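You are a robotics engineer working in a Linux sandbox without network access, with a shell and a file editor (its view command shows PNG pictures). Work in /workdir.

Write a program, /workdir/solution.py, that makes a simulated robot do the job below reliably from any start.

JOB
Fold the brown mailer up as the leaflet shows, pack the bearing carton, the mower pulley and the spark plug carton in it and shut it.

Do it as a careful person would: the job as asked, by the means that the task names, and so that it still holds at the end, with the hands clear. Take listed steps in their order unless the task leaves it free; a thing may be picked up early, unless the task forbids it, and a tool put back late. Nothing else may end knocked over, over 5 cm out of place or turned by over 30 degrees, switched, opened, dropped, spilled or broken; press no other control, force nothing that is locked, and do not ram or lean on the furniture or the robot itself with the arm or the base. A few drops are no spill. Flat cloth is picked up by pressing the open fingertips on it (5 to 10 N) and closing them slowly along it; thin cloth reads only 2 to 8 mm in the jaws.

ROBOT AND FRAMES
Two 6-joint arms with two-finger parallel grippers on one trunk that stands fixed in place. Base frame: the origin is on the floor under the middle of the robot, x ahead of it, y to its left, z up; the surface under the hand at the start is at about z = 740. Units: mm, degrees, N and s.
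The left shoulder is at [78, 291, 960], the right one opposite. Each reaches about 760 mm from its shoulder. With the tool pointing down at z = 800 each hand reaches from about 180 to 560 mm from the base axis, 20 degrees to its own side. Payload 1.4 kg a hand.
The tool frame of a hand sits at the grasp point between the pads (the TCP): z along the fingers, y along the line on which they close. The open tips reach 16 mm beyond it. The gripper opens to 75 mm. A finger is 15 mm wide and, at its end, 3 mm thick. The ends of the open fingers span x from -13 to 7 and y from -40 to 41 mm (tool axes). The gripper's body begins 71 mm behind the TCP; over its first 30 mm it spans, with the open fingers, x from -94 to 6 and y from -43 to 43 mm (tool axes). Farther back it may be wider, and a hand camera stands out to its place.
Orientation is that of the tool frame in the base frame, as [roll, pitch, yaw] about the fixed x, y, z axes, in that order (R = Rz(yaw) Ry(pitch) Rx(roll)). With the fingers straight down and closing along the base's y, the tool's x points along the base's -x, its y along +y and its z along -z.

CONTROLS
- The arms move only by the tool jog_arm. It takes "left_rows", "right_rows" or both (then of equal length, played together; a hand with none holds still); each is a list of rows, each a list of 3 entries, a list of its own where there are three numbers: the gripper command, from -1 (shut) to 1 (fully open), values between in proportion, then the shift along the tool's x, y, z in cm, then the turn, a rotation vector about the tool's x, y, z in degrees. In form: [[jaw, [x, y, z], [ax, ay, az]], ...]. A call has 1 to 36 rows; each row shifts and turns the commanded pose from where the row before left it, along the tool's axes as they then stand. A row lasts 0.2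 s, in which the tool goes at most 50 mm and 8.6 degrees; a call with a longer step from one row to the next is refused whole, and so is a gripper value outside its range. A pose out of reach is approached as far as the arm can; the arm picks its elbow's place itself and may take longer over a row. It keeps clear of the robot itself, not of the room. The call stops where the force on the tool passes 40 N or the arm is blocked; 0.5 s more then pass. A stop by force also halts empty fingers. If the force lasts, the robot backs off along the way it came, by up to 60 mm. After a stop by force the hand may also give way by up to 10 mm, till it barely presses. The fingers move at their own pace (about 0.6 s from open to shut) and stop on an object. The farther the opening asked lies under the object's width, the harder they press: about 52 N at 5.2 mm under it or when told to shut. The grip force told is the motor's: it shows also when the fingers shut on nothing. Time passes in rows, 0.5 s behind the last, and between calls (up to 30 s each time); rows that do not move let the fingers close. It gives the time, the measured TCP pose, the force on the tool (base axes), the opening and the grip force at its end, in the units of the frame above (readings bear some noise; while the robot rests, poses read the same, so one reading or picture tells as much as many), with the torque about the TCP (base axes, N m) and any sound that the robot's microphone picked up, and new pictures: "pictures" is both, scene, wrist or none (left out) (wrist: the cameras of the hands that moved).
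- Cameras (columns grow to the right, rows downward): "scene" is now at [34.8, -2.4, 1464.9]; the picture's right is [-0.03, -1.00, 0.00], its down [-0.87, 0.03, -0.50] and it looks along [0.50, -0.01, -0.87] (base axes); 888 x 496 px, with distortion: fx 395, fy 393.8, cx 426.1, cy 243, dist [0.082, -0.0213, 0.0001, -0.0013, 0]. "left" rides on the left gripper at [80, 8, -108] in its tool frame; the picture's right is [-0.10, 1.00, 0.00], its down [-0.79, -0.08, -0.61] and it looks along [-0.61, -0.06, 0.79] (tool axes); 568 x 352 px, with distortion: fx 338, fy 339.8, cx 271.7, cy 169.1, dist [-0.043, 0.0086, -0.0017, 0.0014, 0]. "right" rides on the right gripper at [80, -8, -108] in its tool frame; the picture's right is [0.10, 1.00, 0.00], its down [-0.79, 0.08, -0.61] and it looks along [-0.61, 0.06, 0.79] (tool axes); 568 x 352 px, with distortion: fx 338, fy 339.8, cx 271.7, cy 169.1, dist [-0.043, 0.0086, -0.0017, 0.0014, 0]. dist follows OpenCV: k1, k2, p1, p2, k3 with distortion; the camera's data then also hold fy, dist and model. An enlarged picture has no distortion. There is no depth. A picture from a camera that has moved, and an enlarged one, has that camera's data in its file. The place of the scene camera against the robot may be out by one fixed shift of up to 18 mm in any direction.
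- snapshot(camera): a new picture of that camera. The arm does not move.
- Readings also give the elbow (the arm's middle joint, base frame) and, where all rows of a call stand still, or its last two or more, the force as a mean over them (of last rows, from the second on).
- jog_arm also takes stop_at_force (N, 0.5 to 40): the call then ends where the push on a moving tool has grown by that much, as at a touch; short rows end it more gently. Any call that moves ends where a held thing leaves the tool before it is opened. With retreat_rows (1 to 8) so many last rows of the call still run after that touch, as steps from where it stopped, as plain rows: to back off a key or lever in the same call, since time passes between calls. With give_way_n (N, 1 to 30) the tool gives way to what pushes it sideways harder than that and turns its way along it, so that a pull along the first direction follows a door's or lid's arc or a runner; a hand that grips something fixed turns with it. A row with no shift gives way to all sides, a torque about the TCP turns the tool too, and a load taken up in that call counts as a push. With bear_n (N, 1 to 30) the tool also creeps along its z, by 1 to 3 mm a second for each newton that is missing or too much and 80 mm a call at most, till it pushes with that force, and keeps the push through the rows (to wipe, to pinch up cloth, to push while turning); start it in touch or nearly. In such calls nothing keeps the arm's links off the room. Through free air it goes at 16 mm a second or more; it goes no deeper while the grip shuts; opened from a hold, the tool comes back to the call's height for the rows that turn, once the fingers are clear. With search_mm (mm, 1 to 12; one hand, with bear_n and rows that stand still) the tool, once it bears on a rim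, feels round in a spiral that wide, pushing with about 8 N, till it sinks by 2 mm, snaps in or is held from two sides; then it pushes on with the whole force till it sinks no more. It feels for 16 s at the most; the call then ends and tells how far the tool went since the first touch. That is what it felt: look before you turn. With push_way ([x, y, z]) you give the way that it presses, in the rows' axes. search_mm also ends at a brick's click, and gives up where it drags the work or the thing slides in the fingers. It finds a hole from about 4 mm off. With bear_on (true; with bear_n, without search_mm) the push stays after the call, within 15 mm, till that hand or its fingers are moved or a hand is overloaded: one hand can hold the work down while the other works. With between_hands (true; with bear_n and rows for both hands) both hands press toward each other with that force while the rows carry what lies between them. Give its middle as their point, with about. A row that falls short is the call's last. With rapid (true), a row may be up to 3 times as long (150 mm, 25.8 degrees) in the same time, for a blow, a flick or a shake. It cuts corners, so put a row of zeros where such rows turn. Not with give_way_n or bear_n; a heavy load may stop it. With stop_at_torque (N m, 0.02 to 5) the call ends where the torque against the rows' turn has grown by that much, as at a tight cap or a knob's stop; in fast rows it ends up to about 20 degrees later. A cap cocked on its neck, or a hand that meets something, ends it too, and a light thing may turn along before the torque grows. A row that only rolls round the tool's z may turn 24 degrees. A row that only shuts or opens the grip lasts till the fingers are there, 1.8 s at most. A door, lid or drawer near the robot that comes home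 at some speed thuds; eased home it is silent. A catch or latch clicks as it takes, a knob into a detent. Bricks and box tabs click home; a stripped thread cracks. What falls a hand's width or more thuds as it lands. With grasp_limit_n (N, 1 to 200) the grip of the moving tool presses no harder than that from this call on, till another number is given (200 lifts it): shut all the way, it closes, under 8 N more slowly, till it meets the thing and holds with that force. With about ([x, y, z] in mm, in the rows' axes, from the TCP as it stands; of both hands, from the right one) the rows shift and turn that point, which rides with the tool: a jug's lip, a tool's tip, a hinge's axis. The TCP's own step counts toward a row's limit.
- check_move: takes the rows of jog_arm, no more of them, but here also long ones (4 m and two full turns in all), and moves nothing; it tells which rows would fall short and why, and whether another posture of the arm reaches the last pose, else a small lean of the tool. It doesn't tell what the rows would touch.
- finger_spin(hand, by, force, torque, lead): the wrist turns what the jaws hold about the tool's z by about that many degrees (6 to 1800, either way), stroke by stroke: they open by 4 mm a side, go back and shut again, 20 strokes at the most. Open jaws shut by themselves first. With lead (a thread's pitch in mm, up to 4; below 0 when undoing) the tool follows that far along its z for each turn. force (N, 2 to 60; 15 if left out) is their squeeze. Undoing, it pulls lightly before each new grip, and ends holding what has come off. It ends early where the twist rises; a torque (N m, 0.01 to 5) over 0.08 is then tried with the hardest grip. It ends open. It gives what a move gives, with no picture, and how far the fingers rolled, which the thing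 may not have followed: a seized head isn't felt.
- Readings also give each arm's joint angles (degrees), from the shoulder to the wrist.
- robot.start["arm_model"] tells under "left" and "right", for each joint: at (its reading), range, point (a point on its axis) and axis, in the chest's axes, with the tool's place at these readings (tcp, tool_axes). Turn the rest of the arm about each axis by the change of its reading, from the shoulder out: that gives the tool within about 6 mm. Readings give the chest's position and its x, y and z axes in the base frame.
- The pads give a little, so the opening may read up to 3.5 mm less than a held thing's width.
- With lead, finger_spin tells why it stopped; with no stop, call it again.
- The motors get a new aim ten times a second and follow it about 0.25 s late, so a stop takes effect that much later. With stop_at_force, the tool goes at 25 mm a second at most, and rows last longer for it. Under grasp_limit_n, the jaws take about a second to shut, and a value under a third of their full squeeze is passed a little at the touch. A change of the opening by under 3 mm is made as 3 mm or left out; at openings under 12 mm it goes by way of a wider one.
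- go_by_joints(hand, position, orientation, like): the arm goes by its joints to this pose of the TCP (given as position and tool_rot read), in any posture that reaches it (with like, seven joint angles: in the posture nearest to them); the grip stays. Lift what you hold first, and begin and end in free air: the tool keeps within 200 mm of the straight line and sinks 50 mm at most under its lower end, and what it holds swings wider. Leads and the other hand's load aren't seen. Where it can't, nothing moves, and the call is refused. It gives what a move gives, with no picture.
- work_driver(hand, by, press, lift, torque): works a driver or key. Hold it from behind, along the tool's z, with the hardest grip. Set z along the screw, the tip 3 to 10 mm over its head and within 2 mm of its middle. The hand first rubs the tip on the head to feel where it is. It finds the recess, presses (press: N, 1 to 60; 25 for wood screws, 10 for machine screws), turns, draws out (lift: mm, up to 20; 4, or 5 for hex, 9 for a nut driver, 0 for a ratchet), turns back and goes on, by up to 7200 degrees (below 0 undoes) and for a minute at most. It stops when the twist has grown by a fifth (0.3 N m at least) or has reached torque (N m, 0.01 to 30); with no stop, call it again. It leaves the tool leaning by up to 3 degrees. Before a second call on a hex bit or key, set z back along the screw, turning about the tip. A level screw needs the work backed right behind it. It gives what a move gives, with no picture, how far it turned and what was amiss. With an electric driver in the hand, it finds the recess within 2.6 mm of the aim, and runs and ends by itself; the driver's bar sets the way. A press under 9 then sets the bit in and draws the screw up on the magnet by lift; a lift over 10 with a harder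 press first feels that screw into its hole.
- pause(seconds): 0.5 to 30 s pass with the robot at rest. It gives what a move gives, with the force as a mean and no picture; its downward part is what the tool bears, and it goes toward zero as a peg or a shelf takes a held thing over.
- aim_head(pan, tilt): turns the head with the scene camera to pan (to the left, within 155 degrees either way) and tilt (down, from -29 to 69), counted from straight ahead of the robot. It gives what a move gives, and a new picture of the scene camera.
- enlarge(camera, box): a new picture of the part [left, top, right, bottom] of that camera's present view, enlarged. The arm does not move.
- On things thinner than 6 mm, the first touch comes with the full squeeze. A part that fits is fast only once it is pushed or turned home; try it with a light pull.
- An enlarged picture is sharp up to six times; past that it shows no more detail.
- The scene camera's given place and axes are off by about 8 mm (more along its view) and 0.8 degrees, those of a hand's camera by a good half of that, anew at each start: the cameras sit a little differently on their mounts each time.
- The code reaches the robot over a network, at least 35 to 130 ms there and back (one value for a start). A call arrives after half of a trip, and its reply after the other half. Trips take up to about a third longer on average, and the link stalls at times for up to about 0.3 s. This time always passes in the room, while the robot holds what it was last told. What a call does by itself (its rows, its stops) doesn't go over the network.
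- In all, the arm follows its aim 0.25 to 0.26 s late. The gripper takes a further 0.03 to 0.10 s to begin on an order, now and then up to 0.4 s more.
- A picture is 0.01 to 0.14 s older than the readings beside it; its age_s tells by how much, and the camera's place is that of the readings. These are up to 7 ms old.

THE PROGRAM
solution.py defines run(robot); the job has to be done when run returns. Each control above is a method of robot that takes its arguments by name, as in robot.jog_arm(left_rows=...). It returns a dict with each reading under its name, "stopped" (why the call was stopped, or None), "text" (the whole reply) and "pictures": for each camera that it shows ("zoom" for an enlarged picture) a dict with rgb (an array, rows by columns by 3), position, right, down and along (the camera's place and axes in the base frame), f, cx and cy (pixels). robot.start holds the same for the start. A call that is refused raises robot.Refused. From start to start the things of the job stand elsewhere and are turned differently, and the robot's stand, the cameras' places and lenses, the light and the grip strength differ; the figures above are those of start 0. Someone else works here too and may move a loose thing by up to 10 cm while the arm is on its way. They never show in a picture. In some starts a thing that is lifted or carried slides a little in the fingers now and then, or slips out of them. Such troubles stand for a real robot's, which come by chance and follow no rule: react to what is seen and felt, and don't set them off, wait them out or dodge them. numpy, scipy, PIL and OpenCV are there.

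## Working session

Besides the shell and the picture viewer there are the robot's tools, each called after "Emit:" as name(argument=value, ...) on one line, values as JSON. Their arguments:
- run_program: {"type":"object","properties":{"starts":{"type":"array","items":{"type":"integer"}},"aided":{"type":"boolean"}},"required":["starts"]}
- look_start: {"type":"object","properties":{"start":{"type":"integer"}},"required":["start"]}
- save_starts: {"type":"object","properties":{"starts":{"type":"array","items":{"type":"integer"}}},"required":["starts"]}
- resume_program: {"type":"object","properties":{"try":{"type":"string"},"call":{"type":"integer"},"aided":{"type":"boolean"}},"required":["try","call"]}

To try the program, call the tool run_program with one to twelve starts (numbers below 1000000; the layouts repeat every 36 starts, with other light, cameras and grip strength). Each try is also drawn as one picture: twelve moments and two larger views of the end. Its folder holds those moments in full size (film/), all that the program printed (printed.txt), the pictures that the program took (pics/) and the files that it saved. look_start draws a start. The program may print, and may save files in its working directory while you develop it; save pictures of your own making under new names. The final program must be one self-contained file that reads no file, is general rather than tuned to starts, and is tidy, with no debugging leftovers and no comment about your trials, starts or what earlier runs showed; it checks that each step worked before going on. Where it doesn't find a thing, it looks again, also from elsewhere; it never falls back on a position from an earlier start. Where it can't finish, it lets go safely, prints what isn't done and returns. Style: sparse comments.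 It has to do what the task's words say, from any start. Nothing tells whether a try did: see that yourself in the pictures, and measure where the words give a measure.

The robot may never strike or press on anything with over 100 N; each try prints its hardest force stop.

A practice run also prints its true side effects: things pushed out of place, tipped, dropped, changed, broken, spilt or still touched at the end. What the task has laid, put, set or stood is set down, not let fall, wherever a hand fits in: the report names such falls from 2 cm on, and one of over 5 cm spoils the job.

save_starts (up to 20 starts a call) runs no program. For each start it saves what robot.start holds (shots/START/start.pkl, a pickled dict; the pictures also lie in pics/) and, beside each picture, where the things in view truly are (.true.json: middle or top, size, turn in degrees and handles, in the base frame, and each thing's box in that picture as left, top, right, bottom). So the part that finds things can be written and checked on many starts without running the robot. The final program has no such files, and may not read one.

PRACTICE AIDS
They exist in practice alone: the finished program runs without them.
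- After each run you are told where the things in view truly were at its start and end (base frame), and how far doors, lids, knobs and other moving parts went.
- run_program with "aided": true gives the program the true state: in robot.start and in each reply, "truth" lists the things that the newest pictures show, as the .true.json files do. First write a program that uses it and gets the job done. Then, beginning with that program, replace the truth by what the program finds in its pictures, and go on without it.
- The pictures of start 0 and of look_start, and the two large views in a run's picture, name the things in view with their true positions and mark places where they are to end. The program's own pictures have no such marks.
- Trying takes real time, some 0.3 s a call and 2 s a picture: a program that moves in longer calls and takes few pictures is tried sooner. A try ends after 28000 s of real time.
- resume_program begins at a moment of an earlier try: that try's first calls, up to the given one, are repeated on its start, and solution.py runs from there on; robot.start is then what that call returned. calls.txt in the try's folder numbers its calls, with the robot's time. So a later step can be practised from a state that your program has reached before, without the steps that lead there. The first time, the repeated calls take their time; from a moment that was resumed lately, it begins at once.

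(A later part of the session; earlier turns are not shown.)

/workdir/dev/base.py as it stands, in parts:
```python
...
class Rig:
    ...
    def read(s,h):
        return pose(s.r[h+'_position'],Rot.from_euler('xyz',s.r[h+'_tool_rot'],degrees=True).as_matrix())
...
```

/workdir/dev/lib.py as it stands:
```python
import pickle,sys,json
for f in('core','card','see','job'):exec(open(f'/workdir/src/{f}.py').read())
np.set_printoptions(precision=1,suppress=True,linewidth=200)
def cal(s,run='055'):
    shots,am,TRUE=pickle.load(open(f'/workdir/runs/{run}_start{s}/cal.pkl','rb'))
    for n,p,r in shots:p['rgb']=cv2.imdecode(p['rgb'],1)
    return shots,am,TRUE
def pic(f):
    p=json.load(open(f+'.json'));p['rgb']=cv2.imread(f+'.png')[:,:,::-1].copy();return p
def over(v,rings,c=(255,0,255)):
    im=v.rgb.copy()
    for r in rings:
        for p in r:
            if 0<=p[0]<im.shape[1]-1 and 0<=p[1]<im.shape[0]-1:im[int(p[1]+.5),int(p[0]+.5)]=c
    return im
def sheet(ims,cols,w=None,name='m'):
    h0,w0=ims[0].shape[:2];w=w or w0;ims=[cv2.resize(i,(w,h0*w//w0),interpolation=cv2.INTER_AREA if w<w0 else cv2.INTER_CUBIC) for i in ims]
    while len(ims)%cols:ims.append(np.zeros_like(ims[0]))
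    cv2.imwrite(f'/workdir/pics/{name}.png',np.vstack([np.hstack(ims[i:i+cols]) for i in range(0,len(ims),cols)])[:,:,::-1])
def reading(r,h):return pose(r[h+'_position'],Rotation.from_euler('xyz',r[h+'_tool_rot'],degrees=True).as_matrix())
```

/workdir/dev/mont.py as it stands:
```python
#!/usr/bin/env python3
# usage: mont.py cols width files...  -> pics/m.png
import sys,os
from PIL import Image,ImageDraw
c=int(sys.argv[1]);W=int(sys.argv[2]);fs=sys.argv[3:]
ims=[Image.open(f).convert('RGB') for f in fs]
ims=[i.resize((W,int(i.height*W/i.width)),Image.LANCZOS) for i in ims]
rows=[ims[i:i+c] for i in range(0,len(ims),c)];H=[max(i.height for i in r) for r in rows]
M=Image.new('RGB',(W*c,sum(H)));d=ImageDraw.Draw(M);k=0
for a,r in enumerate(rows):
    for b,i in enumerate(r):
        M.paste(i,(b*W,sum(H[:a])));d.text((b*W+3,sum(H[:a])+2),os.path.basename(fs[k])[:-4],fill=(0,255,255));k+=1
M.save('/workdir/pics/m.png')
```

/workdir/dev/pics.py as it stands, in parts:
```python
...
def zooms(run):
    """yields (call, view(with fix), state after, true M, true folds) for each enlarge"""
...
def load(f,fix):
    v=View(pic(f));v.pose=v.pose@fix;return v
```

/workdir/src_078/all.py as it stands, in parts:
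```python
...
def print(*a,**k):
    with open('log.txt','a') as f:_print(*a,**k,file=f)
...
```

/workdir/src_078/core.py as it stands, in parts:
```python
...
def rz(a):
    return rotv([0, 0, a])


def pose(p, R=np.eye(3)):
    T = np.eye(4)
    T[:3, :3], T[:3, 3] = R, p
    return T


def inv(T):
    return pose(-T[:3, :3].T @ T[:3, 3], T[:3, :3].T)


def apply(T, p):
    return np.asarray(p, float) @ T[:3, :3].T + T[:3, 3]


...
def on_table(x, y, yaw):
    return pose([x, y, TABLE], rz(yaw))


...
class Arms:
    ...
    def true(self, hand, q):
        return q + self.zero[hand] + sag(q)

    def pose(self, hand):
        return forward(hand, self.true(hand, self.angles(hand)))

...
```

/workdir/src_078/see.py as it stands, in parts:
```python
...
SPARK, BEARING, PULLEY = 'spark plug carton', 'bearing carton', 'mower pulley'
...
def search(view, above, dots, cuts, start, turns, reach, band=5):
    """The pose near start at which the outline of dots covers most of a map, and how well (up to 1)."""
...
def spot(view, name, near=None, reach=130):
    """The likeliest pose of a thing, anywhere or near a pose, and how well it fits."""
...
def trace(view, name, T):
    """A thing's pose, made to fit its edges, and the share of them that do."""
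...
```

```bash
cd /workdir; for s in 0 1 2 5 8 11 12 18; do echo "=== $s"; sed -n '/== the left side/,$p' runs/078_start$s/log.txt | grep -E '^(got|over|down|  items|pressed|held|final|== shut|  eye)' | cut -c1-170; done
```

```text
=== 0
  eye s -3,3 0.79 0.89
got #497 738s (1,-1,0,-1/0) L[-476,167,7 e3,1,2 w29]
  items spark -473,156,9 bearing -481,-22,8 mower 455,56,8
  eye s -1,2 0.77 0.78
got #515 759s (1,-1,0,-1/0) L[-470,165,11 e0,3,6 w29]
over #522 766s (1,1,0,-1/0) L[1,-2,91 e1,1,1 w29]
down #526 770s (1,1,0,0/0) L[1,-2,16 e1,1,9 w29]
  items spark 2,-9,12 bearing -481,-22,8 mower 455,56,8
  eye b -2,2 0.56 0.88
got #540 788s (1,1,0,0/0) L[-481,-18,3 e-1,-1,-2 w54]
over #546 794s (1,2,0,0/0) L[-59,4,89 e-1,0,-1 w54]
down #550 798s (1,2,0,0/0) L[-50,5,11 e-4,1,4 w54]
  items spark 2,-9,12 bearing -52,3,11 mower 455,56,8
  eye m -1,-2 0.75 1.00
got #564 816s (1,2,0,0/0) R[460,52,3 e2,-2,-2 w52]
over #570 824s (1,2,0,-1/0) R[58,4,90 e0,0,0 w52]
down #574 828s (1,0,0,-1/0) R[53,6,16 e7,2,9 w52]
  items spark 2,-9,12 bearing -52,3,11 mower 53,10,11
held #655 980s (-1,-1,0,0/0) R[40,14,65 e-16,17,28 w0] lid=91 tuck=89
pressed #660 992s (0,-1,0,0/0) L[-42,-46,64 e37,20,39 w0] R[41,14,65 e-17,16,28 w0]
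== shutting the lid #664 997s (0,0,0,0/0)
final {'ri': 93, 'li': 95, 'rt': 86, 'lt': 84, 'ro': 90, 'rfe': 90, 'lfe': 90, 'lo': 90, 'rbe': 90, 'lbe': 90, 'front': 89, 'rw': 103, 'back': 91, 'lw': 103, 'lid': 91, '
  items spark 2,-9,12 bearing -51,3,11 mower 54,8,11
=== 1
  eye s -7,-2 0.56 0.97
got #526 795s (2,0,0,0/0) L[-467,82,9 e-1,2,4 w29]
over #533 802s (2,0,0,1/0) L[-1,-3,90 e0,0,0 w29]
down #537 806s (2,0,0,1/0) L[-1,-3,14 e-1,1,7 w29]
  items spark -2,0,12 bearing -517,-36,8 mower 438,-94,8
  eye b 1,1 0.51 0.74
got #552 824s (2,0,0,1/0) L[-511,-39,4 e2,-1,-1 w54]
over #558 832s (2,0,0,1/0) L[-58,4,89 e0,0,-1 w54]
down #562 836s (2,0,0,1/0) L[-47,4,12 e-1,0,5 w54]
  items spark -2,0,12 bearing -50,5,11 mower 438,-94,8
  eye m -1,-2 0.84 1.00
got #577 854s (2,0,0,1/0) R[441,-94,4 e1,-2,-1 w53]
over #583 862s (2,0,0,0/0) R[58,4,90 e0,0,0 w53]
down #587 866s (2,0,0,1/0) R[48,3,10 e2,-1,3 w53]
  items spark -2,0,12 bearing -50,5,11 mower 46,4,11
held #673 1019s (2,0,0,0/0) R[41,13,65 e-17,16,27 w0] lid=91 tuck=89
pressed #679 1031s (2,0,0,0/0) L[-45,-47,61 e35,19,34 w0] R[41,14,64 e-17,17,26 w0]
== shutting the lid #683 1037s (2,0,0,0/0)
final {'ri': 92, 'rt': 88, 'ro': 90, 'rbe': 90, 'rfe': 90, 'rw': 103, 'back': 91, 'lw': 103, 'front': 89, 'li': 98, 'lid': 91, 'lbe': 90, 'lo': 90, 'lt': 82, 'tuck': 89, 
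  items spark -3,-2,13 bearing -50,3,11 mower 46,2,11
=== 2
  eye s -2,3 0.78 0.93
got #483 767s (0,0,0,0/0) L[-478,6,6 e1,-1,1 w29]
over #490 775s (0,0,0,0/0) L[0,-3,90 e0,1,0 w29]
down #494 778s (0,0,0,0/0) L[1,-1,10 e1,2,3 w29]
  items spark 2,0,12 bearing -476,152,8 mower 486,-13,8
  eye b 1,3 0.68 1.00
got #511 799s (0,0,0,0/0) L[-479,151,11 e0,1,6 w54]
over #517 808s (0,0,0,0/0) L[-58,3,89 e0,0,0 w54]
down #521 812s (0,0,0,0/0) L[-53,4,17 e-7,0,10 w54] front=89
  items spark 2,0,12 bearing -55,8,11 mower 486,-13,8
  eye m 1,-1 0.79 1.00
got #536 831s (0,0,0,0/0) R[486,-14,3 e2,-2,-2 w54]
over #543 840s (0,0,0,0/0) R[58,4,89 e0,0,-1 w53]
down #547 844s (0,0,0,0/0) R[50,4,9 e4,0,2 w53]
  items spark 2,0,12 bearing -55,8,11 mower 51,6,11
held #632 1006s (0,1,0,0/0) R[39,17,74 e-15,18,37 w0]
pressed #638 1019s (0,1,0,0/0) L[-39,-44,76 e46,20,52 w0] R[39,16,72 e-16,17,36 w0] lid=84
== shutting the lid #642 1025s (0,1,0,0/0) lw=107
final {'ri': 94, 'rt': 85, 'rfe': 90, 'ro': 90, 'rbe': 90, 'li': 95, 'front': 89, 'lt': 85, 'lo': 90, 'rw': 103, 'lfe': 90, 'lbe': 90, 'lw': 107, 'back': 91, 'lid': 84, '
  items spark 3,-4,12 bearing -53,5,11 mower 55,1,11
=== 5
  eye s -1,7 0.80 0.81
got #496 759s (-1,0,0,0/0) L[-486,51,3 e1,0,-2 w30]
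over #503 768s (-1,0,0,0/0) L[1,-3,90 e1,0,1 w30]
down #507 772s (-1,0,0,0/0) L[1,-3,10 e1,0,3 w30]
  items spark 3,-5,12 bearing -480,-87,8 mower 463,-39,8
  eye b -1,3 0.61 0.91
got #522 790s (-1,0,0,0/0) L[-483,-89,6 e0,0,1 w54]
over #528 798s (-1,0,0,0/0) L[-57,4,91 e1,0,1 w54]
down #532 802s (-1,0,0,0/0) L[-48,6,13 e-2,2,6 w54]
  items spark 3,-5,12 bearing -49,9,11 mower 463,-39,8
  eye m 0,-3 0.75 1.00
got #547 821s (-1,0,0,0/0) R[463,-41,3 e2,-3,-2 w53]
over #553 829s (-1,0,0,0/0) R[59,3,89 e1,-1,-1 w53]
down #557 832s (-1,0,0,0/0) R[49,3,10 e3,-1,3 w53]
  items spark 3,-5,12 bearing -49,9,11 mower 51,4,11
held #642 991s (0,0,0,0/0) R[41,12,65 e-15,14,27 w0] lid=91 tuck=89
pressed #648 1003s (0,0,0,0/0) L[-43,-45,63 e40,19,38 w0] R[42,13,65 e-14,14,26 w0]
== shutting the lid #652 1009s (0,0,0,0/0)
final {'ri': 91, 'rbe': 90, 'rt': 88, 'rw': 103, 'ro': 90, 'li': 94, 'lid': 91, 'back': 91, 'lfe': 90, 'lt': 86, 'tuck': 89, 'rfe': 90, 'lo': 90, 'lbe': 90, 'lw': 103, 'f
  items spark 3,-9,12 bearing -49,7,11 mower 53,0,11
=== 8
  eye s 0,3 0.76 0.76
got #508 764s (0,1,0,1/0) L[-480,161,10 e1,1,5 w29]
over #515 772s (0,1,0,1/0) L[1,-4,89 e1,0,-1 w29]
down #519 775s (0,1,0,1/0) L[2,-2,14 e2,1,7 w29]
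  items spark 2,-1,12 bearing -476,-2,8 mower 463,-65,8
  eye b 2,2 0.66 0.88
got #534 793s (0,1,0,1/0) L[-475,-2,6 e2,0,1 w54]
over #545 802s (0,1,0,1/0) L[-58,4,89 e0,0,-1 w54]
down #549 806s (0,1,0,1/0) L[-49,3,13 e-3,-1,6 w54]
  items spark 2,-1,12 bearing -53,7,11 mower 463,-65,8
  eye m 0,-4 0.81 1.00
got #564 825s (0,1,0,1/0) R[465,-65,4 e2,-2,-1 w53]
over #571 834s (0,1,0,1/0) R[58,4,90 e0,0,0 w53]
down #575 837s (0,1,0,1/0) R[51,5,11 e5,1,4 w53]
  items spark 2,-1,12 bearing -53,7,11 mower 50,6,11
held #661 994s (4,-2,0,-1/0) R[43,8,65 e-15,11,28 w0] lid=91 tuck=89
pressed #667 1006s (1,2,0,0/0) L[-44,-46,63 e34,21,39 w0] R[40,12,65 e-15,11,28 w0]
== shutting the lid #671 1012s (1,2,0,0/0)
final {'lfe': 90, 'front': 89, 'lo': 90, 'lt': 86, 'li': 94, 'rfe': 90, 'rw': 103, 'ro': 90, 'lbe': 90, 'rbe': 90, 'rt': 89, 'ri': 91, 'back': 91, 'lid': 91, 'tuck': 89, 
  items spark -2,0,12 bearing -54,4,11 mower 48,3,11
=== 11
  eye s 1,2 0.75 0.80
got #498 758s (-1,0,0,0/0) L[-488,163,11 e1,1,6 w29]
over #505 766s (-1,0,0,0/0) L[2,-2,92 e2,1,2 w29]
down #509 769s (-1,0,0,0/0) L[4,-2,15 e4,1,8 w29]
  items spark 5,-1,12 bearing -473,-64,8 mower 481,58,8
  eye b 1,3 0.64 0.84
got #524 787s (-1,0,0,0/0) L[-475,-63,3 e1,-2,-2 w54]
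over #530 796s (-1,0,0,0/0) L[-58,3,89 e0,-1,-1 w54]
down #534 800s (-1,0,0,0/0) L[-51,3,10 e-5,-1,3 w54]
  items spark 5,-1,12 bearing -50,6,11 mower 481,58,8
  eye m 1,-1 0.79 1.00
got #548 818s (-1,0,0,0/0) R[480,54,5 e1,-3,0 w53]
over #555 827s (-1,0,0,0/0) R[58,3,90 e0,-1,0 w53]
down #559 830s (-1,0,0,0/0) R[49,4,12 e3,0,5 w52]
  items spark 5,-1,12 bearing -50,6,11 mower 48,5,11
held #643 983s (-1,-1,0,0/0) R[40,14,64 e-17,17,25 w0] lid=91 tuck=89
pressed #649 996s (0,-1,0,0/0) L[-45,-47,62 e34,20,39 w0] R[40,14,64 e-18,17,25 w0]
== shutting the lid #653 1001s (-1,0,0,0/0)
final {'ri': 93, 'rfe': 90, 'rt': 86, 'li': 94, 'ro': 90, 'lt': 86, 'lo': 90, 'lbe': 90, 'rbe': 90, 'lfe': 90, 'lw': 103, 'front': 89, 'back': 91, 'tuck': 89, 'lid': 91, 
  items spark 4,-1,12 bearing -51,5,11 mower 48,3,11
=== 12
  eye s -8,9 0.65 0.99
got #569 861s (1,0,0,0/0) L[-490,157,7 e0,-1,2 w29]
over #576 871s (1,0,0,0/0) L[1,-2,91 e1,1,1 w29]
down #580 874s (1,1,0,0/0) L[4,0,15 e4,3,8 w29]
  items spark 2,8,12 bearing -480,18,8 mower 455,135,8
  eye b -5,0 0.57 0.86
got #595 892s (1,1,0,0/0) L[-480,14,5 e0,-1,0 w54]
over #602 900s (1,1,0,0/0) L[-59,4,89 e-1,1,0 w54]
down #606 904s (1,1,0,0/0) L[-48,5,13 e-2,1,6 w54]
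  items spark 2,8,12 bearing -52,7,11 mower 455,135,8
  eye m 0,0 0.80 0.99
got #621 923s (1,1,0,0/0) R[459,135,10 e4,0,5 w52]
over #628 932s (1,2,0,0/0) R[59,4,89 e0,0,0 w52]
down #632 936s (1,0,0,-1/0) R[50,6,16 e4,2,9 w52]
  items spark 2,8,12 bearing -52,7,11 mower 53,8,11
held #717 1087s (-1,-1,0,0/0) R[39,15,67 e-18,18,31 w0] lid=91 tuck=89
pressed #723 1099s (0,-1,0,0/0) L[-41,-45,62 e38,21,37 w0] R[40,15,67 e-18,18,31 w0]
== shutting the lid #727 1105s (0,0,0,0/0)
final {'ri': 92, 'rt': 87, 'rbe': 90, 'ro': 90, 'rw': 103, 'lfe': 90, 'rfe': 90, 'li': 97, 'front': 89, 'lo': 90, 'lt': 82, 'lbe': 90, 'back': 91, 'lid': 91, 'tuck': 89, 
  items spark 2,6,12 bearing -52,5,11 mower 53,6,11
=== 18
  eye s -1,6 0.84 0.93
got #528 826s (0,4,0,1/0) L[-481,109,6 e-1,-1,1 w29]
over #535 837s (0,4,0,1/0) L[1,-1,90 e1,2,1 w29]
down #539 840s (0,3,0,1/0) L[1,-2,10 e1,1,3 w29]
  items spark -1,-10,12 bearing -478,-27,8 mower 443,105,8
  eye b 4,0 0.70 0.83
got #554 858s (0,3,0,1/0) L[-479,-27,5 e-1,0,0 w54]
over #561 867s (0,3,0,1/0) L[-57,4,91 e1,0,1 w54]
down #565 870s (0,3,0,1/0) L[-49,7,11 e-3,3,4 w54]
  items spark -1,-10,12 bearing -52,7,11 mower 443,105,8
  eye m 0,-3 0.76 0.98
got #580 889s (0,3,0,1/0) R[445,111,5 e3,0,1 w53]
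over #586 898s (0,3,0,1/0) R[59,3,90 e1,0,0 w53]
down #590 902s (0,4,0,1/0) R[55,4,13 e9,0,6 w53]
  items spark -1,-10,12 bearing -52,7,11 mower 58,2,11
held #676 1057s (-3,0,0,0/0) R[37,16,74 e-19,18,37 w0] lid=82
pressed #682 1069s (0,1,0,1/0) L[-39,-41,80 e43,24,54 w0] R[41,17,73 e-18,18,36 w0] tuck=96
== shutting the lid #686 1075s (0,1,0,1/0)
final {'ri': 90, 'li': 92, 'lfe': 90, 'lt': 88, 'rt': 89, 'lo': 90, 'ro': 90, 'rbe': 90, 'rfe': 90, 'rw': 104, 'lbe': 90, 'front': 89, 'back': 91, 'lw': 103, 'lid': 83, '
  items spark 3,-12,12 bearing -51,5,11 mower 58,-1,11
```

```bash
cd /workdir; cat dev/pics.py dev/ed.py dev/st.py dev/crop.py; grep -n -A3 '== packing' runs/078_start18/log.txt | cut -c1-160; ls runs/078_start18/pics | tail -5; ls runs | tail -12; df -h . | tail -1
```

```text
exec(open('/workdir/dev/lib.py').read())
import glob
NM={'front wall':'front','back wall':'back','lid':'lid','tuck flap':'tuck'}
for _s in HANDS:NM.update({_s+' front ear':_s+' front ear',_s+' back ear':_s+' back ear',_s+' lid wing':_s+' wing',_s+' outer wall':_s+' outer',_s+' wall top':_s+' top',_s+' inner wall':_s+' inner'})
def zooms(run):
    """yields (call, view(with fix), state after, true M, true folds) for each enlarge"""
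    LOG,ST=pickle.load(open(f'/workdir/runs/{run}/log.pkl','rb'))
    fs=sorted([f for f in glob.glob(f'/workdir/runs/{run}/pics/*.png') if not f.split('/')[-1].startswith('000')],key=lambda f:int(f.split('/')[-1].split('_')[0]))
    calls=[i for i,e in enumerate(LOG) if e['name'] in('snapshot','enlarge','aim_head')]
    S=pickle.loads(ST[max(ST)][1])
    for i,f in zip(calls[::-1],fs[::-1]):
        e=LOG[i]
        if e['name']!='enlarge' or i<30 or i+1>=len(LOG):continue
        T=e['truth'];m=T['brown mailer']
        yield i+1,f[:-4],S['fix'],LOG[i+1],S['gauge']@on_table(*m['centre'][:2],m['yaw']),{NM[k]:t['now'] for k,t in T.items() if k in NM}
def load(f,fix):
    v=View(pic(f));v.pose=v.pose@fix;return v
class Ed:
    def __init__(s,f):s.f='/workdir/src/'+f;s.s=open(s.f).read()
    def rep(s,a,b,n=1):
        assert s.s.count(a)==n,(a,s.s.count(a));s.s=s.s.replace(a,b);return s
    def cut(s,a,b,new):
        assert s.s.count(a)==1,(a,s.s.count(a));i=s.s.index(a);j=s.s.index(b,i+1) if b else len(s.s);s.s=s.s[:i]+new+s.s[j:];return s
    def save(s):open(s.f,'w').write(s.s)
# st.py RUN:CALL ... -> src/r.py (states for resumes, told apart by the clock)
import pickle,sys,zlib
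S={}
for a in sys.argv[1:]:
    r,n=a.split(':');LOG,ST=pickle.load(open(f'/workdir/runs/{r}/log.pkl','rb'));n=int(n)
    S[ST[n][0] if isinstance(ST[n],tuple) else LOG[n-1]['clock']]=(n,zlib.compress(ST[n][1] if isinstance(ST[n],tuple) else ST[n]))
open('/workdir/src/r.py','w').write(f'SAVED={S!r}\n')
# crop.py RUN cols call... : the scene snapshots of these calls, middle part -> pics/m.png
import sys,re,glob,subprocess
from PIL import Image
run=sys.argv[1];calls=[l.split() for l in open(f'/workdir/runs/{run}/calls.txt') if l[0].isdigit()]
shots=[int(c[0]) for c in calls if c[3] in('snapshot','enlarge','aim_head')]
fs=sorted(glob.glob(f'/workdir/runs/{run}/pics/*.png'),key=lambda f:int(f.split('/')[-1].split('_')[0]))
fs=[f for f in fs if not f.split('/')[-1].startswith('000')][::-1];m=dict(zip(shots[::-1],fs));out=[]
for n in sys.argv[3:]:
    k=max(c for c in shots if c<=int(n));im=Image.open(m[k])
    if 'scene' in m[k]:im=im.crop((270,130,590,340))
    im.save(f'/tmp/{k}.png');out.append(f'/tmp/{k}.png')
c=int(sys.argv[2]);subprocess.run(['python3','/workdir/dev/mont.py',str(c),str(min(800,1600//c))]+out)
207:== packing #597 910s (0,4,0,1/0)
208-  saw 385,-8,-89 e0,-4,-1 0.72 lid=-1/-1
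209-  saw 386,-8,-89 e0,-3,-1 0.73 lid=-1/-1
210-lid #605 921s (0,4,0,0/0) L[-84,72,116 e0,0,3 w2]
710_zoom.png
711_scene.json
711_scene.png
712_scene.json
712_scene.png
074_start9
075_start12
076_start12
077_start2
078_start0
078_start1
078_start11
078_start12
078_start18
078_start2
078_start5
078_start8
/dev/vda        252G  7.4G   74G  10% /
```

View /workdir/start0/pics/000_scene.png

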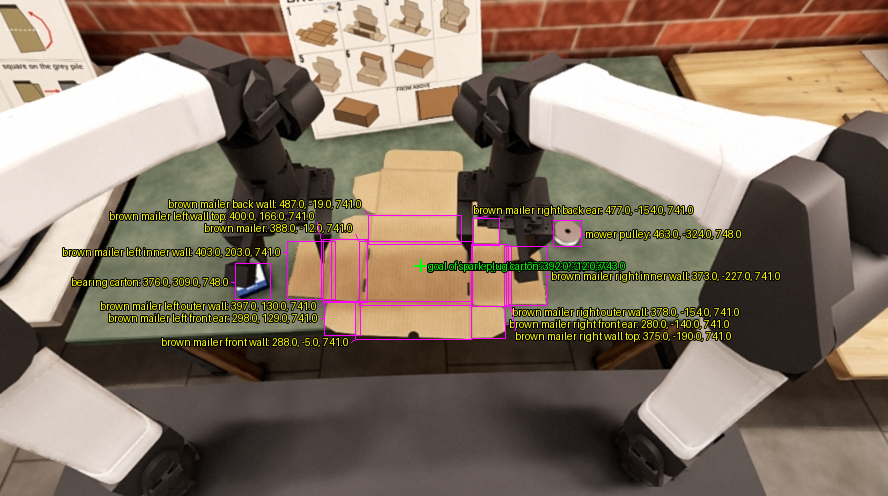

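```bash
cd /workdir; cat dev/lib.py; cat > dev/inbox.py <<'E'
exec(open('/workdir/dev/pics.py').read())
import re
ims=[]
for s in (0,1,2,5,8,11,12,18):
    run=f'078_start{s}'
    n=int(re.search(r'== packing #(\d+)',open(f'/workdir/runs/{run}/log.txt').read())[1])
    for i,f,fix,e,M,F in sorted(zooms(run),key=lambda z:z[0]):
        if i>n:break
    v=load(f,fix);ims.append(f+'.png');o=f'{s} #{i}'
    for name,u in((SPARK,0),(BEARING,-46),(PULLEY,46)):
        near=e['M']@pose([u,0,3],rz(90))
        T,sc=spot(v,name,near,60);U,sh=trace(v,name,T)
        t=e['truth'][name]['centre'];m=e['truth']['brown mailer'];t=apply(inv(on_table(*m['centre'][:2],m['yaw'])),t)
        o+=' | %s %.2f %.2f %s %s true %s'%(name[0],sc,sh,np.round(apply(inv(e['M']),T[:3,3])[:2]),np.round(apply(inv(e['M']),U[:3,3])[:2]),np.round(t[:2]))
    print(o)
import subprocess;subprocess.run(['python3','/workdir/dev/mont.py','4','400']+ims)
E
python3 dev/inbox.py
```

```text
import pickle,sys,json
for f in('core','card','see','job'):exec(open(f'/workdir/src/{f}.py').read())
np.set_printoptions(precision=1,suppress=True,linewidth=200)
def cal(s,run='055'):
    shots,am,TRUE=pickle.load(open(f'/workdir/runs/{run}_start{s}/cal.pkl','rb'))
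    for n,p,r in shots:p['rgb']=cv2.imdecode(p['rgb'],1)
    return shots,am,TRUE
def pic(f):
    p=json.load(open(f+'.json'));p['rgb']=cv2.imread(f+'.png')[:,:,::-1].copy();return p
def over(v,rings,c=(255,0,255)):
    im=v.rgb.copy()
    for r in rings:
        for p in r:
            if 0<=p[0]<im.shape[1]-1 and 0<=p[1]<im.shape[0]-1:im[int(p[1]+.5),int(p[0]+.5)]=c
    return im
def sheet(ims,cols,w=None,name='m'):
    h0,w0=ims[0].shape[:2];w=w or w0;ims=[cv2.resize(i,(w,h0*w//w0),interpolation=cv2.INTER_AREA if w<w0 else cv2.INTER_CUBIC) for i in ims]
    while len(ims)%cols:ims.append(np.zeros_like(ims[0]))
    cv2.imwrite(f'/workdir/pics/{name}.png',np.vstack([np.hstack(ims[i:i+cols]) for i in range(0,len(ims),cols)])[:,:,::-1])
def reading(r,h):return pose(r[h+'_position'],Rotation.from_euler('xyz',r[h+'_tool_rot'],degrees=True).as_matrix())
0 #582 | s 0.66 0.54 [ 4. -0.] [2. 4.] true [ 2. -9.] | b 0.86 0.97 [-50.   8.] [-50.   6.] true [-52.   3.] | m 0.38 0.95 [54. 12.] [54. 11.] true [53. 10.]
1 #595 | s 0.70 0.41 [-4. -4.] [-1. -1.] true [-2.  0.] | b 0.80 0.90 [-46.   4.] [-50.   5.] true [-50.   5.] | m 0.32 0.90 [50.  4.] [46.  4.] true [46.  4.]
2 #555 | s 0.70 0.76 [ 4. -4.] [ 1. -1.] true [ 2. -0.] | b 0.82 1.00 [-58.   8.] [-55.   7.] true [-55.   8.] | m 0.31 0.89 [54.  4.] [51.  6.] true [51.  6.]
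5 #565 | s 0.67 0.48 [ 4. -4.] [ 2. -6.] true [ 3. -5.] | b 0.77 0.58 [-50.   8.] [-49.   8.] true [-49.   9.] | m 0.28 0.76 [54.  4.] [50.  4.] true [51.  4.]
8 #583 | s 0.75 0.52 [4. 0.] [ 1. -2.] true [ 2. -1.] | b 0.87 1.00 [-54.   4.] [-52.   6.] true [-53.   7.] | m 0.29 0.87 [50.  4.] [49.  6.] true [50.  6.]
11 #567 | s 0.70 0.66 [ 4. -4.] [ 4. -3.] true [ 5. -1.] | b 0.86 0.96 [-50.   4.] [-49.   6.] true [-50.   6.] | m 0.28 0.95 [50.  4.] [48.  5.] true [48.  5.]
12 #640 | s 0.73 0.70 [4. 8.] [3. 8.] true [2. 8.] | b 0.86 0.98 [-54.  12.] [-51.   9.] true [-52.   7.] | m 0.32 0.97 [54.  8.] [53.  9.] true [53.  8.]
18 #598 | s 0.70 0.68 [0. 0.] [-0.  3.] true [ -1. -10.] | b 0.84 0.93 [-50.  12.] [-51.  11.] true [-52.   7.] | m 0.37 0.92 [58.  8.] [57.  7.] true [58.  2.]
```

View /workdir/pics/m.png

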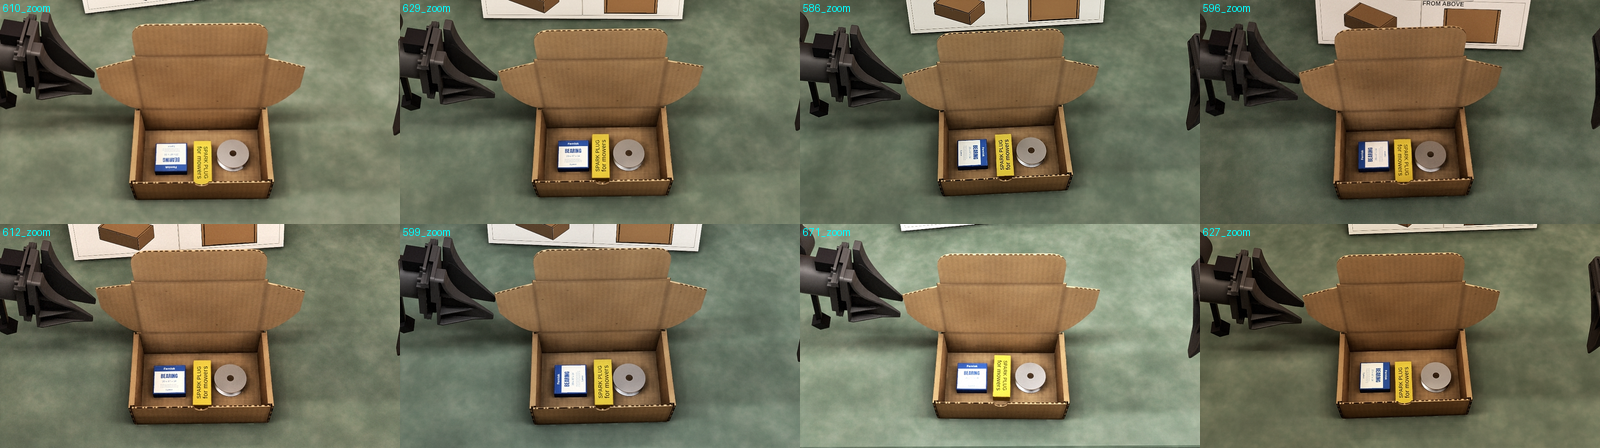

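```bash
cd /workdir; for s in 18 2 0 11; do echo "=== $s"; sed -n '/== the wings/,$p' runs/078_start$s/log.txt | cut -c1-170 | head -40; done; python3 - <<'E'
import json,glob
for f in sorted(glob.glob('/workdir/shots/*/pics/000_scene.true.json')+glob.glob('/workdir/shots/*/*scene*.true.json'),key=lambda f:int(f.split('/')[3])):
    t=json.load(open(f));t=t if isinstance(t,list) else t.get('things',t)
    print(f.split('/')[3],[(x['name'][:5],round(x['centre'][1])) for x in t if x['name'] in('bearing carton','mower pulley','spark plug carton')],end='; ')
E
```

```text
=== 18
== the wings #640 992s (-2,6,0,2/0) lw=54 rw=56
  saw 394,-7,-88 e0,-3,-1 0.73 lid=-1/0 lw=55/54 rw=56/56
beside #645 1000s (0,3,0,1/0) L[-155,68,144 e1,0,-1 w58] R[157,69,145 e1,1,0 w58]
squeezed #648 1008s (-2,2,0,1/0) L[-59,65,142 e3,-3,7 w8] R[61,67,140 e-1,-2,5 w7] lw=172 rw=172
free #653 1022s (-3,4,0,2/0) L[-59,22,125 e7,0,17 w8] back=91 lid=33 rw=103
  saw 396,-4,-87 e1,-1,-1 0.65 lid=34/33 tuck=48/51
ridge #659 1030s (-1,1,0,1/0) L[-56,5,108 e4,2,13 w8] R[17,-56,174 e0,0,0 w75] lid=51
bent #661 1035s (1,0,0,8/0) L[-53,-9,103 e-10,48,13 w8] R[20,-12,122 e10,-38,-25 w75] lid=54 tuck=115
 >> stopped in row 10 (left hand): the force on the tool passed its limit at 40 N (the readings are from after the stop)
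lowered #663 1038s (3,4,0,8/0) L[-51,-9,86 e-1,1,1 w8] R[22,-25,84 e-1,5,4 w75] lid=71 tuck=101
in #665 1040s (3,3,0,8/0) L[-52,-11,86 e8,-5,12 w8] R[20,-45,144 e-4,15,6 w75]
  saw 399,-6,-79 e0,-1,0 0.73 lid=67/69
on #672 1051s (0,1,0,0/0) L[-56,-6,86 e7,-6,11 w8] R[37,19,86 e-15,13,31 w0]
out #674 1055s (-3,0,0,0/0) L[-144,-7,97 e-1,-4,-4 w17] R[38,18,82 e-14,13,27 w0] lw=103 lid=74
held #676 1057s (-3,0,0,0/0) R[37,16,74 e-19,18,37 w0] lid=82
  saw 398,-4,-80 e0,-1,-1 0.70 lid=87/82
pressed #682 1069s (0,1,0,1/0) L[-39,-41,80 e43,24,54 w0] R[41,17,73 e-18,18,36 w0] tuck=96
  saw 397,-4,-80 e0,-1,-1 0.71 lid=88/83
== shutting the lid #686 1075s (0,1,0,1/0)
final {'ri': 90, 'li': 92, 'lfe': 90, 'lt': 88, 'rt': 89, 'lo': 90, 'ro': 90, 'rbe': 90, 'rfe': 90, 'rw': 104, 'lbe': 90, 'front': 89, 'back': 91, 'lw': 103, 'lid': 83, '
  items spark 3,-12,12 bearing -51,5,11 mower 58,-1,11
=== 2
== the wings #596 936s (0,6,0,0/0) lw=54 rw=56
  saw 399,-10,-88 e0,-1,1 0.85 lid=-1/1 lw=54/54 rw=56/56
beside #601 944s (0,1,0,-1/0) L[-155,63,145 e1,0,0 w58] R[157,63,144 e1,0,0 w58]
squeezed #604 957s (-2,-2,0,0/0) L[-58,60,145 e4,-3,10 w8] R[60,61,136 e-2,-3,1 w7] lw=172 rw=172
free #609 971s (-2,2,0,-1/0) L[-58,16,128 e8,-1,23 w8] lid=36 rw=103
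  saw 400,-9,-88 e1,-1,1 0.79 lid=35/36 tuck=50/49
ridge #615 979s (0,1,0,-1/0) L[-55,-1,113 e5,1,15 w8] R[17,-56,171 e0,0,0 w75] back=91 lid=52
bent #617 984s (1,0,1,13/0) L[-48,-21,110 e-6,42,18 w8] R[24,-11,121 e15,-37,-25 w75] lid=55 tuck=115
lowered #619 987s (1,3,0,11/0) L[-49,-27,92 e-4,50,28 w8] R[23,-14,93 e20,-43,-35 w75] lid=69
in #621 990s (1,3,1,11/0) L[-51,-20,92 e9,-8,16 w8] R[23,-61,135 e-1,0,-1 w75] tuck=103
  saw 403,-9,-76 e0,0,0 0.89 lid=70/70
on #628 1000s (0,1,1,0/0) L[-55,-11,92 e8,-10,16 w8] R[37,19,85 e-14,14,33 w0]
out #630 1005s (0,1,0,0/0) L[-141,-1,100 e2,-1,-3 w16] R[38,16,76 e-13,11,23 w0] lw=103 lid=81 tuck=98
held #632 1006s (0,1,0,0/0) R[39,17,74 e-15,18,37 w0]
  saw 403,-9,-77 e0,-1,0 0.89 lid=86/83
pressed #638 1019s (0,1,0,0/0) L[-39,-44,76 e46,20,52 w0] R[39,16,72 e-16,17,36 w0] lid=84
  saw 403,-9,-77 e0,-1,0 0.88 lid=88/84
== shutting the lid #642 1025s (0,1,0,0/0) lw=107
final {'ri': 94, 'rt': 85, 'rfe': 90, 'ro': 90, 'rbe': 90, 'li': 95, 'front': 89, 'lt': 85, 'lo': 90, 'rw': 103, 'lfe': 90, 'lbe': 90, 'lw': 107, 'back': 91, 'lid': 84, '
  items spark 3,-4,12 bearing -53,5,11 mower 55,1,11
=== 0
== the wings #621 915s (1,4,0,0/0) lw=54 rw=56
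  saw 400,-10,-89 e-1,-2,0 0.78 lid=-1/-0 lw=55/54 rw=56/56
beside #624 920s (1,2,0,0/0) L[-156,67,145 e0,-1,0 w58] R[155,67,144 e-1,-1,0 w58]
 >> stopped in row 30 (right hand): the held thing left the tool
squeezed #628 934s (2,-1,0,0/0) L[-60,66,141 e3,-3,6 w7] R[59,65,137 e-3,-3,2 w8] lw=172 rw=172
free #633 948s (3,0,0,1/0) L[-59,21,127 e7,-1,20 w7] lid=33 rw=103
  saw 400,-12,-88 e-1,0,0 0.73 lid=33/33 tuck=56/54
ridge #639 956s (1,0,0,0/0) L[-60,4,112 e4,2,15 w7] R[18,-54,167 e0,0,0 w75] lid=52
bent #641 960s (3,-2,0,2/0) L[-56,-6,109 e-10,53,18 w7] R[18,-14,120 e9,-41,-28 w75] lid=55 tuck=115
lowered #643 962s (0,3,0,6/0) L[-57,-14,93 e-8,58,30 w7] R[19,-14,93 e15,-44,-36 w75] lid=69
in #645 965s (0,4,1,6/0) L[-60,-8,92 e5,0,16 w7] R[24,-59,134 e-1,2,-3 w75] tuck=102
  saw 404,-12,-82 e0,0,0 0.72 lid=68/70
on #651 975s (0,0,0,0/0) L[-61,-5,92 e5,0,16 w7] R[38,18,83 e-15,14,29 w0]
out #653 978s (0,0,0,0/0) L[-148,-8,103 e1,0,-2 w16] R[38,17,78 e-15,12,24 w0] lw=103 lid=76 tuck=100
held #655 980s (-1,-1,0,0/0) R[40,14,65 e-16,17,28 w0] lid=91 tuck=89
  saw 404,-12,-82 e0,1,0 0.71 lid=87/91
pressed #660 992s (0,-1,0,0/0) L[-42,-46,64 e37,20,39 w0] R[41,14,65 e-17,16,28 w0]
  saw 403,-12,-82 e0,0,0 0.72 lid=89/91
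== shutting the lid #664 997s (0,0,0,0/0)
final {'ri': 93, 'li': 95, 'rt': 86, 'lt': 84, 'ro': 90, 'rfe': 90, 'lfe': 90, 'lo': 90, 'rbe': 90, 'lbe': 90, 'front': 89, 'rw': 103, 'back': 91, 'lw': 103, 'lid': 91, '
  items spark 2,-9,12 bearing -51,3,11 mower 54,8,11
=== 11
== the wings #609 922s (2,0,0,3/0) lw=53 rw=57
  saw 398,-20,-88 e1,0,-1 0.83 lid=-2/1 lw=54/53 rw=57/57
beside #614 929s (-1,0,0,1/0) L[-157,64,143 e0,0,-1 w58] R[157,65,145 e1,0,0 w58]
squeezed #617 938s (2,-1,0,1/0) L[-61,61,141 e1,-3,6 w7] R[61,64,137 e-1,-1,2 w8] lw=172 rw=172
free #622 951s (3,1,0,1/0) L[-60,16,126 e6,-1,21 w7] back=91 lid=36 rw=103
  saw 399,-23,-88 e1,0,0 0.76 lid=35/36 tuck=52/51
ridge #626 958s (-2,0,0,0/0) L[-65,1,111 e2,3,16 w7] R[17,-57,168 e-1,0,0 w74] lid=53
bent #628 962s (2,-5,0,2/0) L[-58,-12,109 e-9,53,19 w6] R[19,-18,113 e10,-44,-35 w75] tuck=115
lowered #630 965s (0,-3,0,3/0) L[-60,-21,91 e-6,57,31 w7] R[19,-19,87 e16,-48,-42 w75] lid=68
in #632 967s (0,-2,0,3/0) L[-62,-14,92 e6,-3,18 w7] R[24,-64,131 e0,-2,-3 w74] tuck=102
  saw 397,-25,-85 e1,0,0 0.80 lid=68/70
on #639 978s (-1,0,0,0/0) L[-64,-8,92 e6,-3,18 w7] R[36,18,84 e-17,14,29 w0]
out #641 982s (-1,0,0,0/0) L[-153,-11,101 e-1,1,-2 w16] R[38,19,83 e-16,14,27 w0] lw=103 lid=71
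held #643 983s (-1,-1,0,0/0) R[40,14,64 e-17,17,25 w0] lid=91 tuck=89
  saw 397,-24,-85 e0,1,0 0.81 lid=87/91
pressed #649 996s (0,-1,0,0/0) L[-45,-47,62 e34,20,39 w0] R[40,14,64 e-18,17,25 w0]
  saw 397,-24,-85 e1,0,0 0.79 lid=89/91
== shutting the lid #653 1001s (-1,0,0,0/0)
final {'ri': 93, 'rfe': 90, 'rt': 86, 'li': 94, 'ro': 90, 'lt': 86, 'lo': 90, 'lbe': 90, 'rbe': 90, 'lfe': 90, 'lw': 103, 'front': 89, 'back': 91, 'tuck': 89, 'lid': 91, 
  items spark 4,-1,12 bearing -51,5,11 mower 48,3,11
0 [('beari', 309), ('mower', -324), ('spark', 239)]; 1 [('beari', 512), ('mower', -258), ('spark', 371)]; 2 [('beari', 233), ('mower', -492), ('spark', 245)]; 3 [('beari', 487), ('mower', -176), ('spark', 373)]; 4 [('beari', 450), ('mower', -238), ('spark', 341)]; 5 [('beari', 401), ('mower', -369), ('spark', 273)]; 6 [('beari', 356), ('mower', -427), ('spark', 193)]; 7 [('beari', 270), ('mower', -342), ('spark', 403)]; 8 [('beari', 350), ('mower', -265), ('spark', 395)]; 9 [('beari', 208), ('mower', -323), ('spark', 380)]; 10 [('beari', 290), ('mower', -262), ('spark', 425)]; 11 [('beari', 301), ('mower', -490), ('spark', 334)]; 12 [('beari', 362), ('mower', -384), ('spark', 186)]; 13 [('beari', 391), ('mower', -251), ('spark', 352)]; 14 [('beari', 395), ('mower', -257), ('spark', 325)]; 15 [('beari', 273), ('mower', -269), ('spark', 408)]; 16 [('beari', 314), ('mower', -350), ('spark', 194)]; 17 [('beari', 299), ('mower', -400), ('spark', 214)]; 18 [('beari', 210), ('mower', -436), ('spark', 374)]; 19 [('beari', 364), ('mower', -434), ('spark', 415)]; 
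```

```bash
cd /workdir; for k in ridge bent lowered; do for s in 0 1 2 5 8 11 12 18; do echo -n "$s "; grep "^$k" runs/078_start$s/log.txt | cut -d' ' -f1,4- | cut -c1-130; done; done;  for s in 0 1 2 5 8 11 12 18; do echo -n "$s "; grep -A1 "^in " runs/078_start$s/log.txt | tail -1; done; python3 dev/crop.py 078_start2 4 615 617 619 621
```

```text
0 ridge (1,0,0,0/0) L[-60,4,112 e4,2,15 w7] R[18,-54,167 e0,0,0 w75] lid=52
1 ridge (1,0,0,0/0) L[-54,3,112 e4,1,14 w8] R[17,-56,171 e0,0,0 w75] lid=51
2 ridge (0,1,0,-1/0) L[-55,-1,113 e5,1,15 w8] R[17,-56,171 e0,0,0 w75] back=91 lid=52
5 ridge (-1,1,0,1/0) L[-57,3,109 e3,1,12 w8] R[19,-57,169 e1,1,-1 w75] lid=53
8 ridge (0,1,1,0/0) L[-63,-1,113 e2,1,15 w7] R[17,-57,170 e0,1,1 w75] lid=52
11 ridge (-2,0,0,0/0) L[-65,1,111 e2,3,16 w7] R[17,-57,168 e-1,0,0 w74] lid=53
12 ridge (0,1,0,1/0) L[-56,3,111 e5,0,14 w7] R[16,-55,174 e-1,-1,-1 w75] lid=52
18 ridge (-1,1,0,1/0) L[-56,5,108 e4,2,13 w8] R[17,-56,174 e0,0,0 w75] lid=51
0 bent (3,-2,0,2/0) L[-56,-6,109 e-10,53,18 w7] R[18,-14,120 e9,-41,-28 w75] lid=55 tuck=115
1 bent (4,-2,0,5/0) L[-50,-12,110 e-7,48,17 w8] R[18,-14,121 e8,-40,-25 w75] tuck=115
2 bent (1,0,1,13/0) L[-48,-21,110 e-6,42,18 w8] R[24,-11,121 e15,-37,-25 w75] lid=55 tuck=115
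5 bent (2,-5,0,12/0) L[-50,-19,106 e-9,39,14 w9] R[27,-14,118 e17,-37,-26 w75] lid=55 tuck=115
8 bent (2,-3,0,4/0) L[-59,-15,110 e-11,50,17 w7] R[17,-17,117 e8,-42,-28 w75] tuck=115
11 bent (2,-5,0,2/0) L[-58,-12,109 e-9,53,19 w6] R[19,-18,113 e10,-44,-35 w75] tuck=115
12 bent (1,0,0,7/0) L[-51,-10,110 e-10,46,16 w7] R[20,-11,120 e8,-37,-25 w75] lid=54 tuck=115
18 bent (1,0,0,8/0) L[-53,-9,103 e-10,48,13 w8] R[20,-12,122 e10,-38,-25 w75] lid=54 tuck=115
0 lowered (0,3,0,6/0) L[-57,-14,93 e-8,58,30 w7] R[19,-14,93 e15,-44,-36 w75] lid=69
1 lowered (1,1,0,6/0) L[-51,-19,93 e-5,55,28 w8] R[16,-16,95 e12,-44,-32 w75] lid=66
2 lowered (1,3,0,11/0) L[-49,-27,92 e-4,50,28 w8] R[23,-14,93 e20,-43,-35 w75] lid=69
5 lowered (1,-2,0,12/0) L[-50,-27,87 e-7,43,22 w8] R[26,-16,87 e22,-42,-36 w75] lid=71
8 lowered (0,-1,0,5/0) L[-60,-23,92 e-9,54,28 w7] R[17,-19,88 e14,-47,-38 w75] lid=69
11 lowered (0,-3,0,3/0) L[-60,-21,91 e-6,57,31 w7] R[19,-19,87 e16,-48,-42 w75] lid=68
12 lowered (0,3,0,10/0) L[-52,-18,93 e-10,50,26 w7] R[20,-13,93 e14,-41,-33 w75] lid=68
18 lowered (3,4,0,8/0) L[-51,-9,86 e-1,1,1 w8] R[22,-25,84 e-1,5,4 w75] lid=71 tuck=101
0   saw 404,-12,-82 e0,0,0 0.72 lid=68/70
1   saw 383,-1,-82 e-1,0,0 0.93 lid=67/68
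2   saw 403,-9,-76 e0,0,0 0.89 lid=70/70
5   saw 388,-10,-79 e0,0,0 0.87 lid=69/73
8   saw 396,-9,-83 e0,-1,0 0.83 lid=68/70
11   saw 397,-25,-85 e1,0,0 0.80 lid=68/70
12   saw 406,-4,-82 e1,1,0 0.78 lid=68/70
18   saw 399,-6,-79 e0,-1,0 0.73 lid=67/69
```

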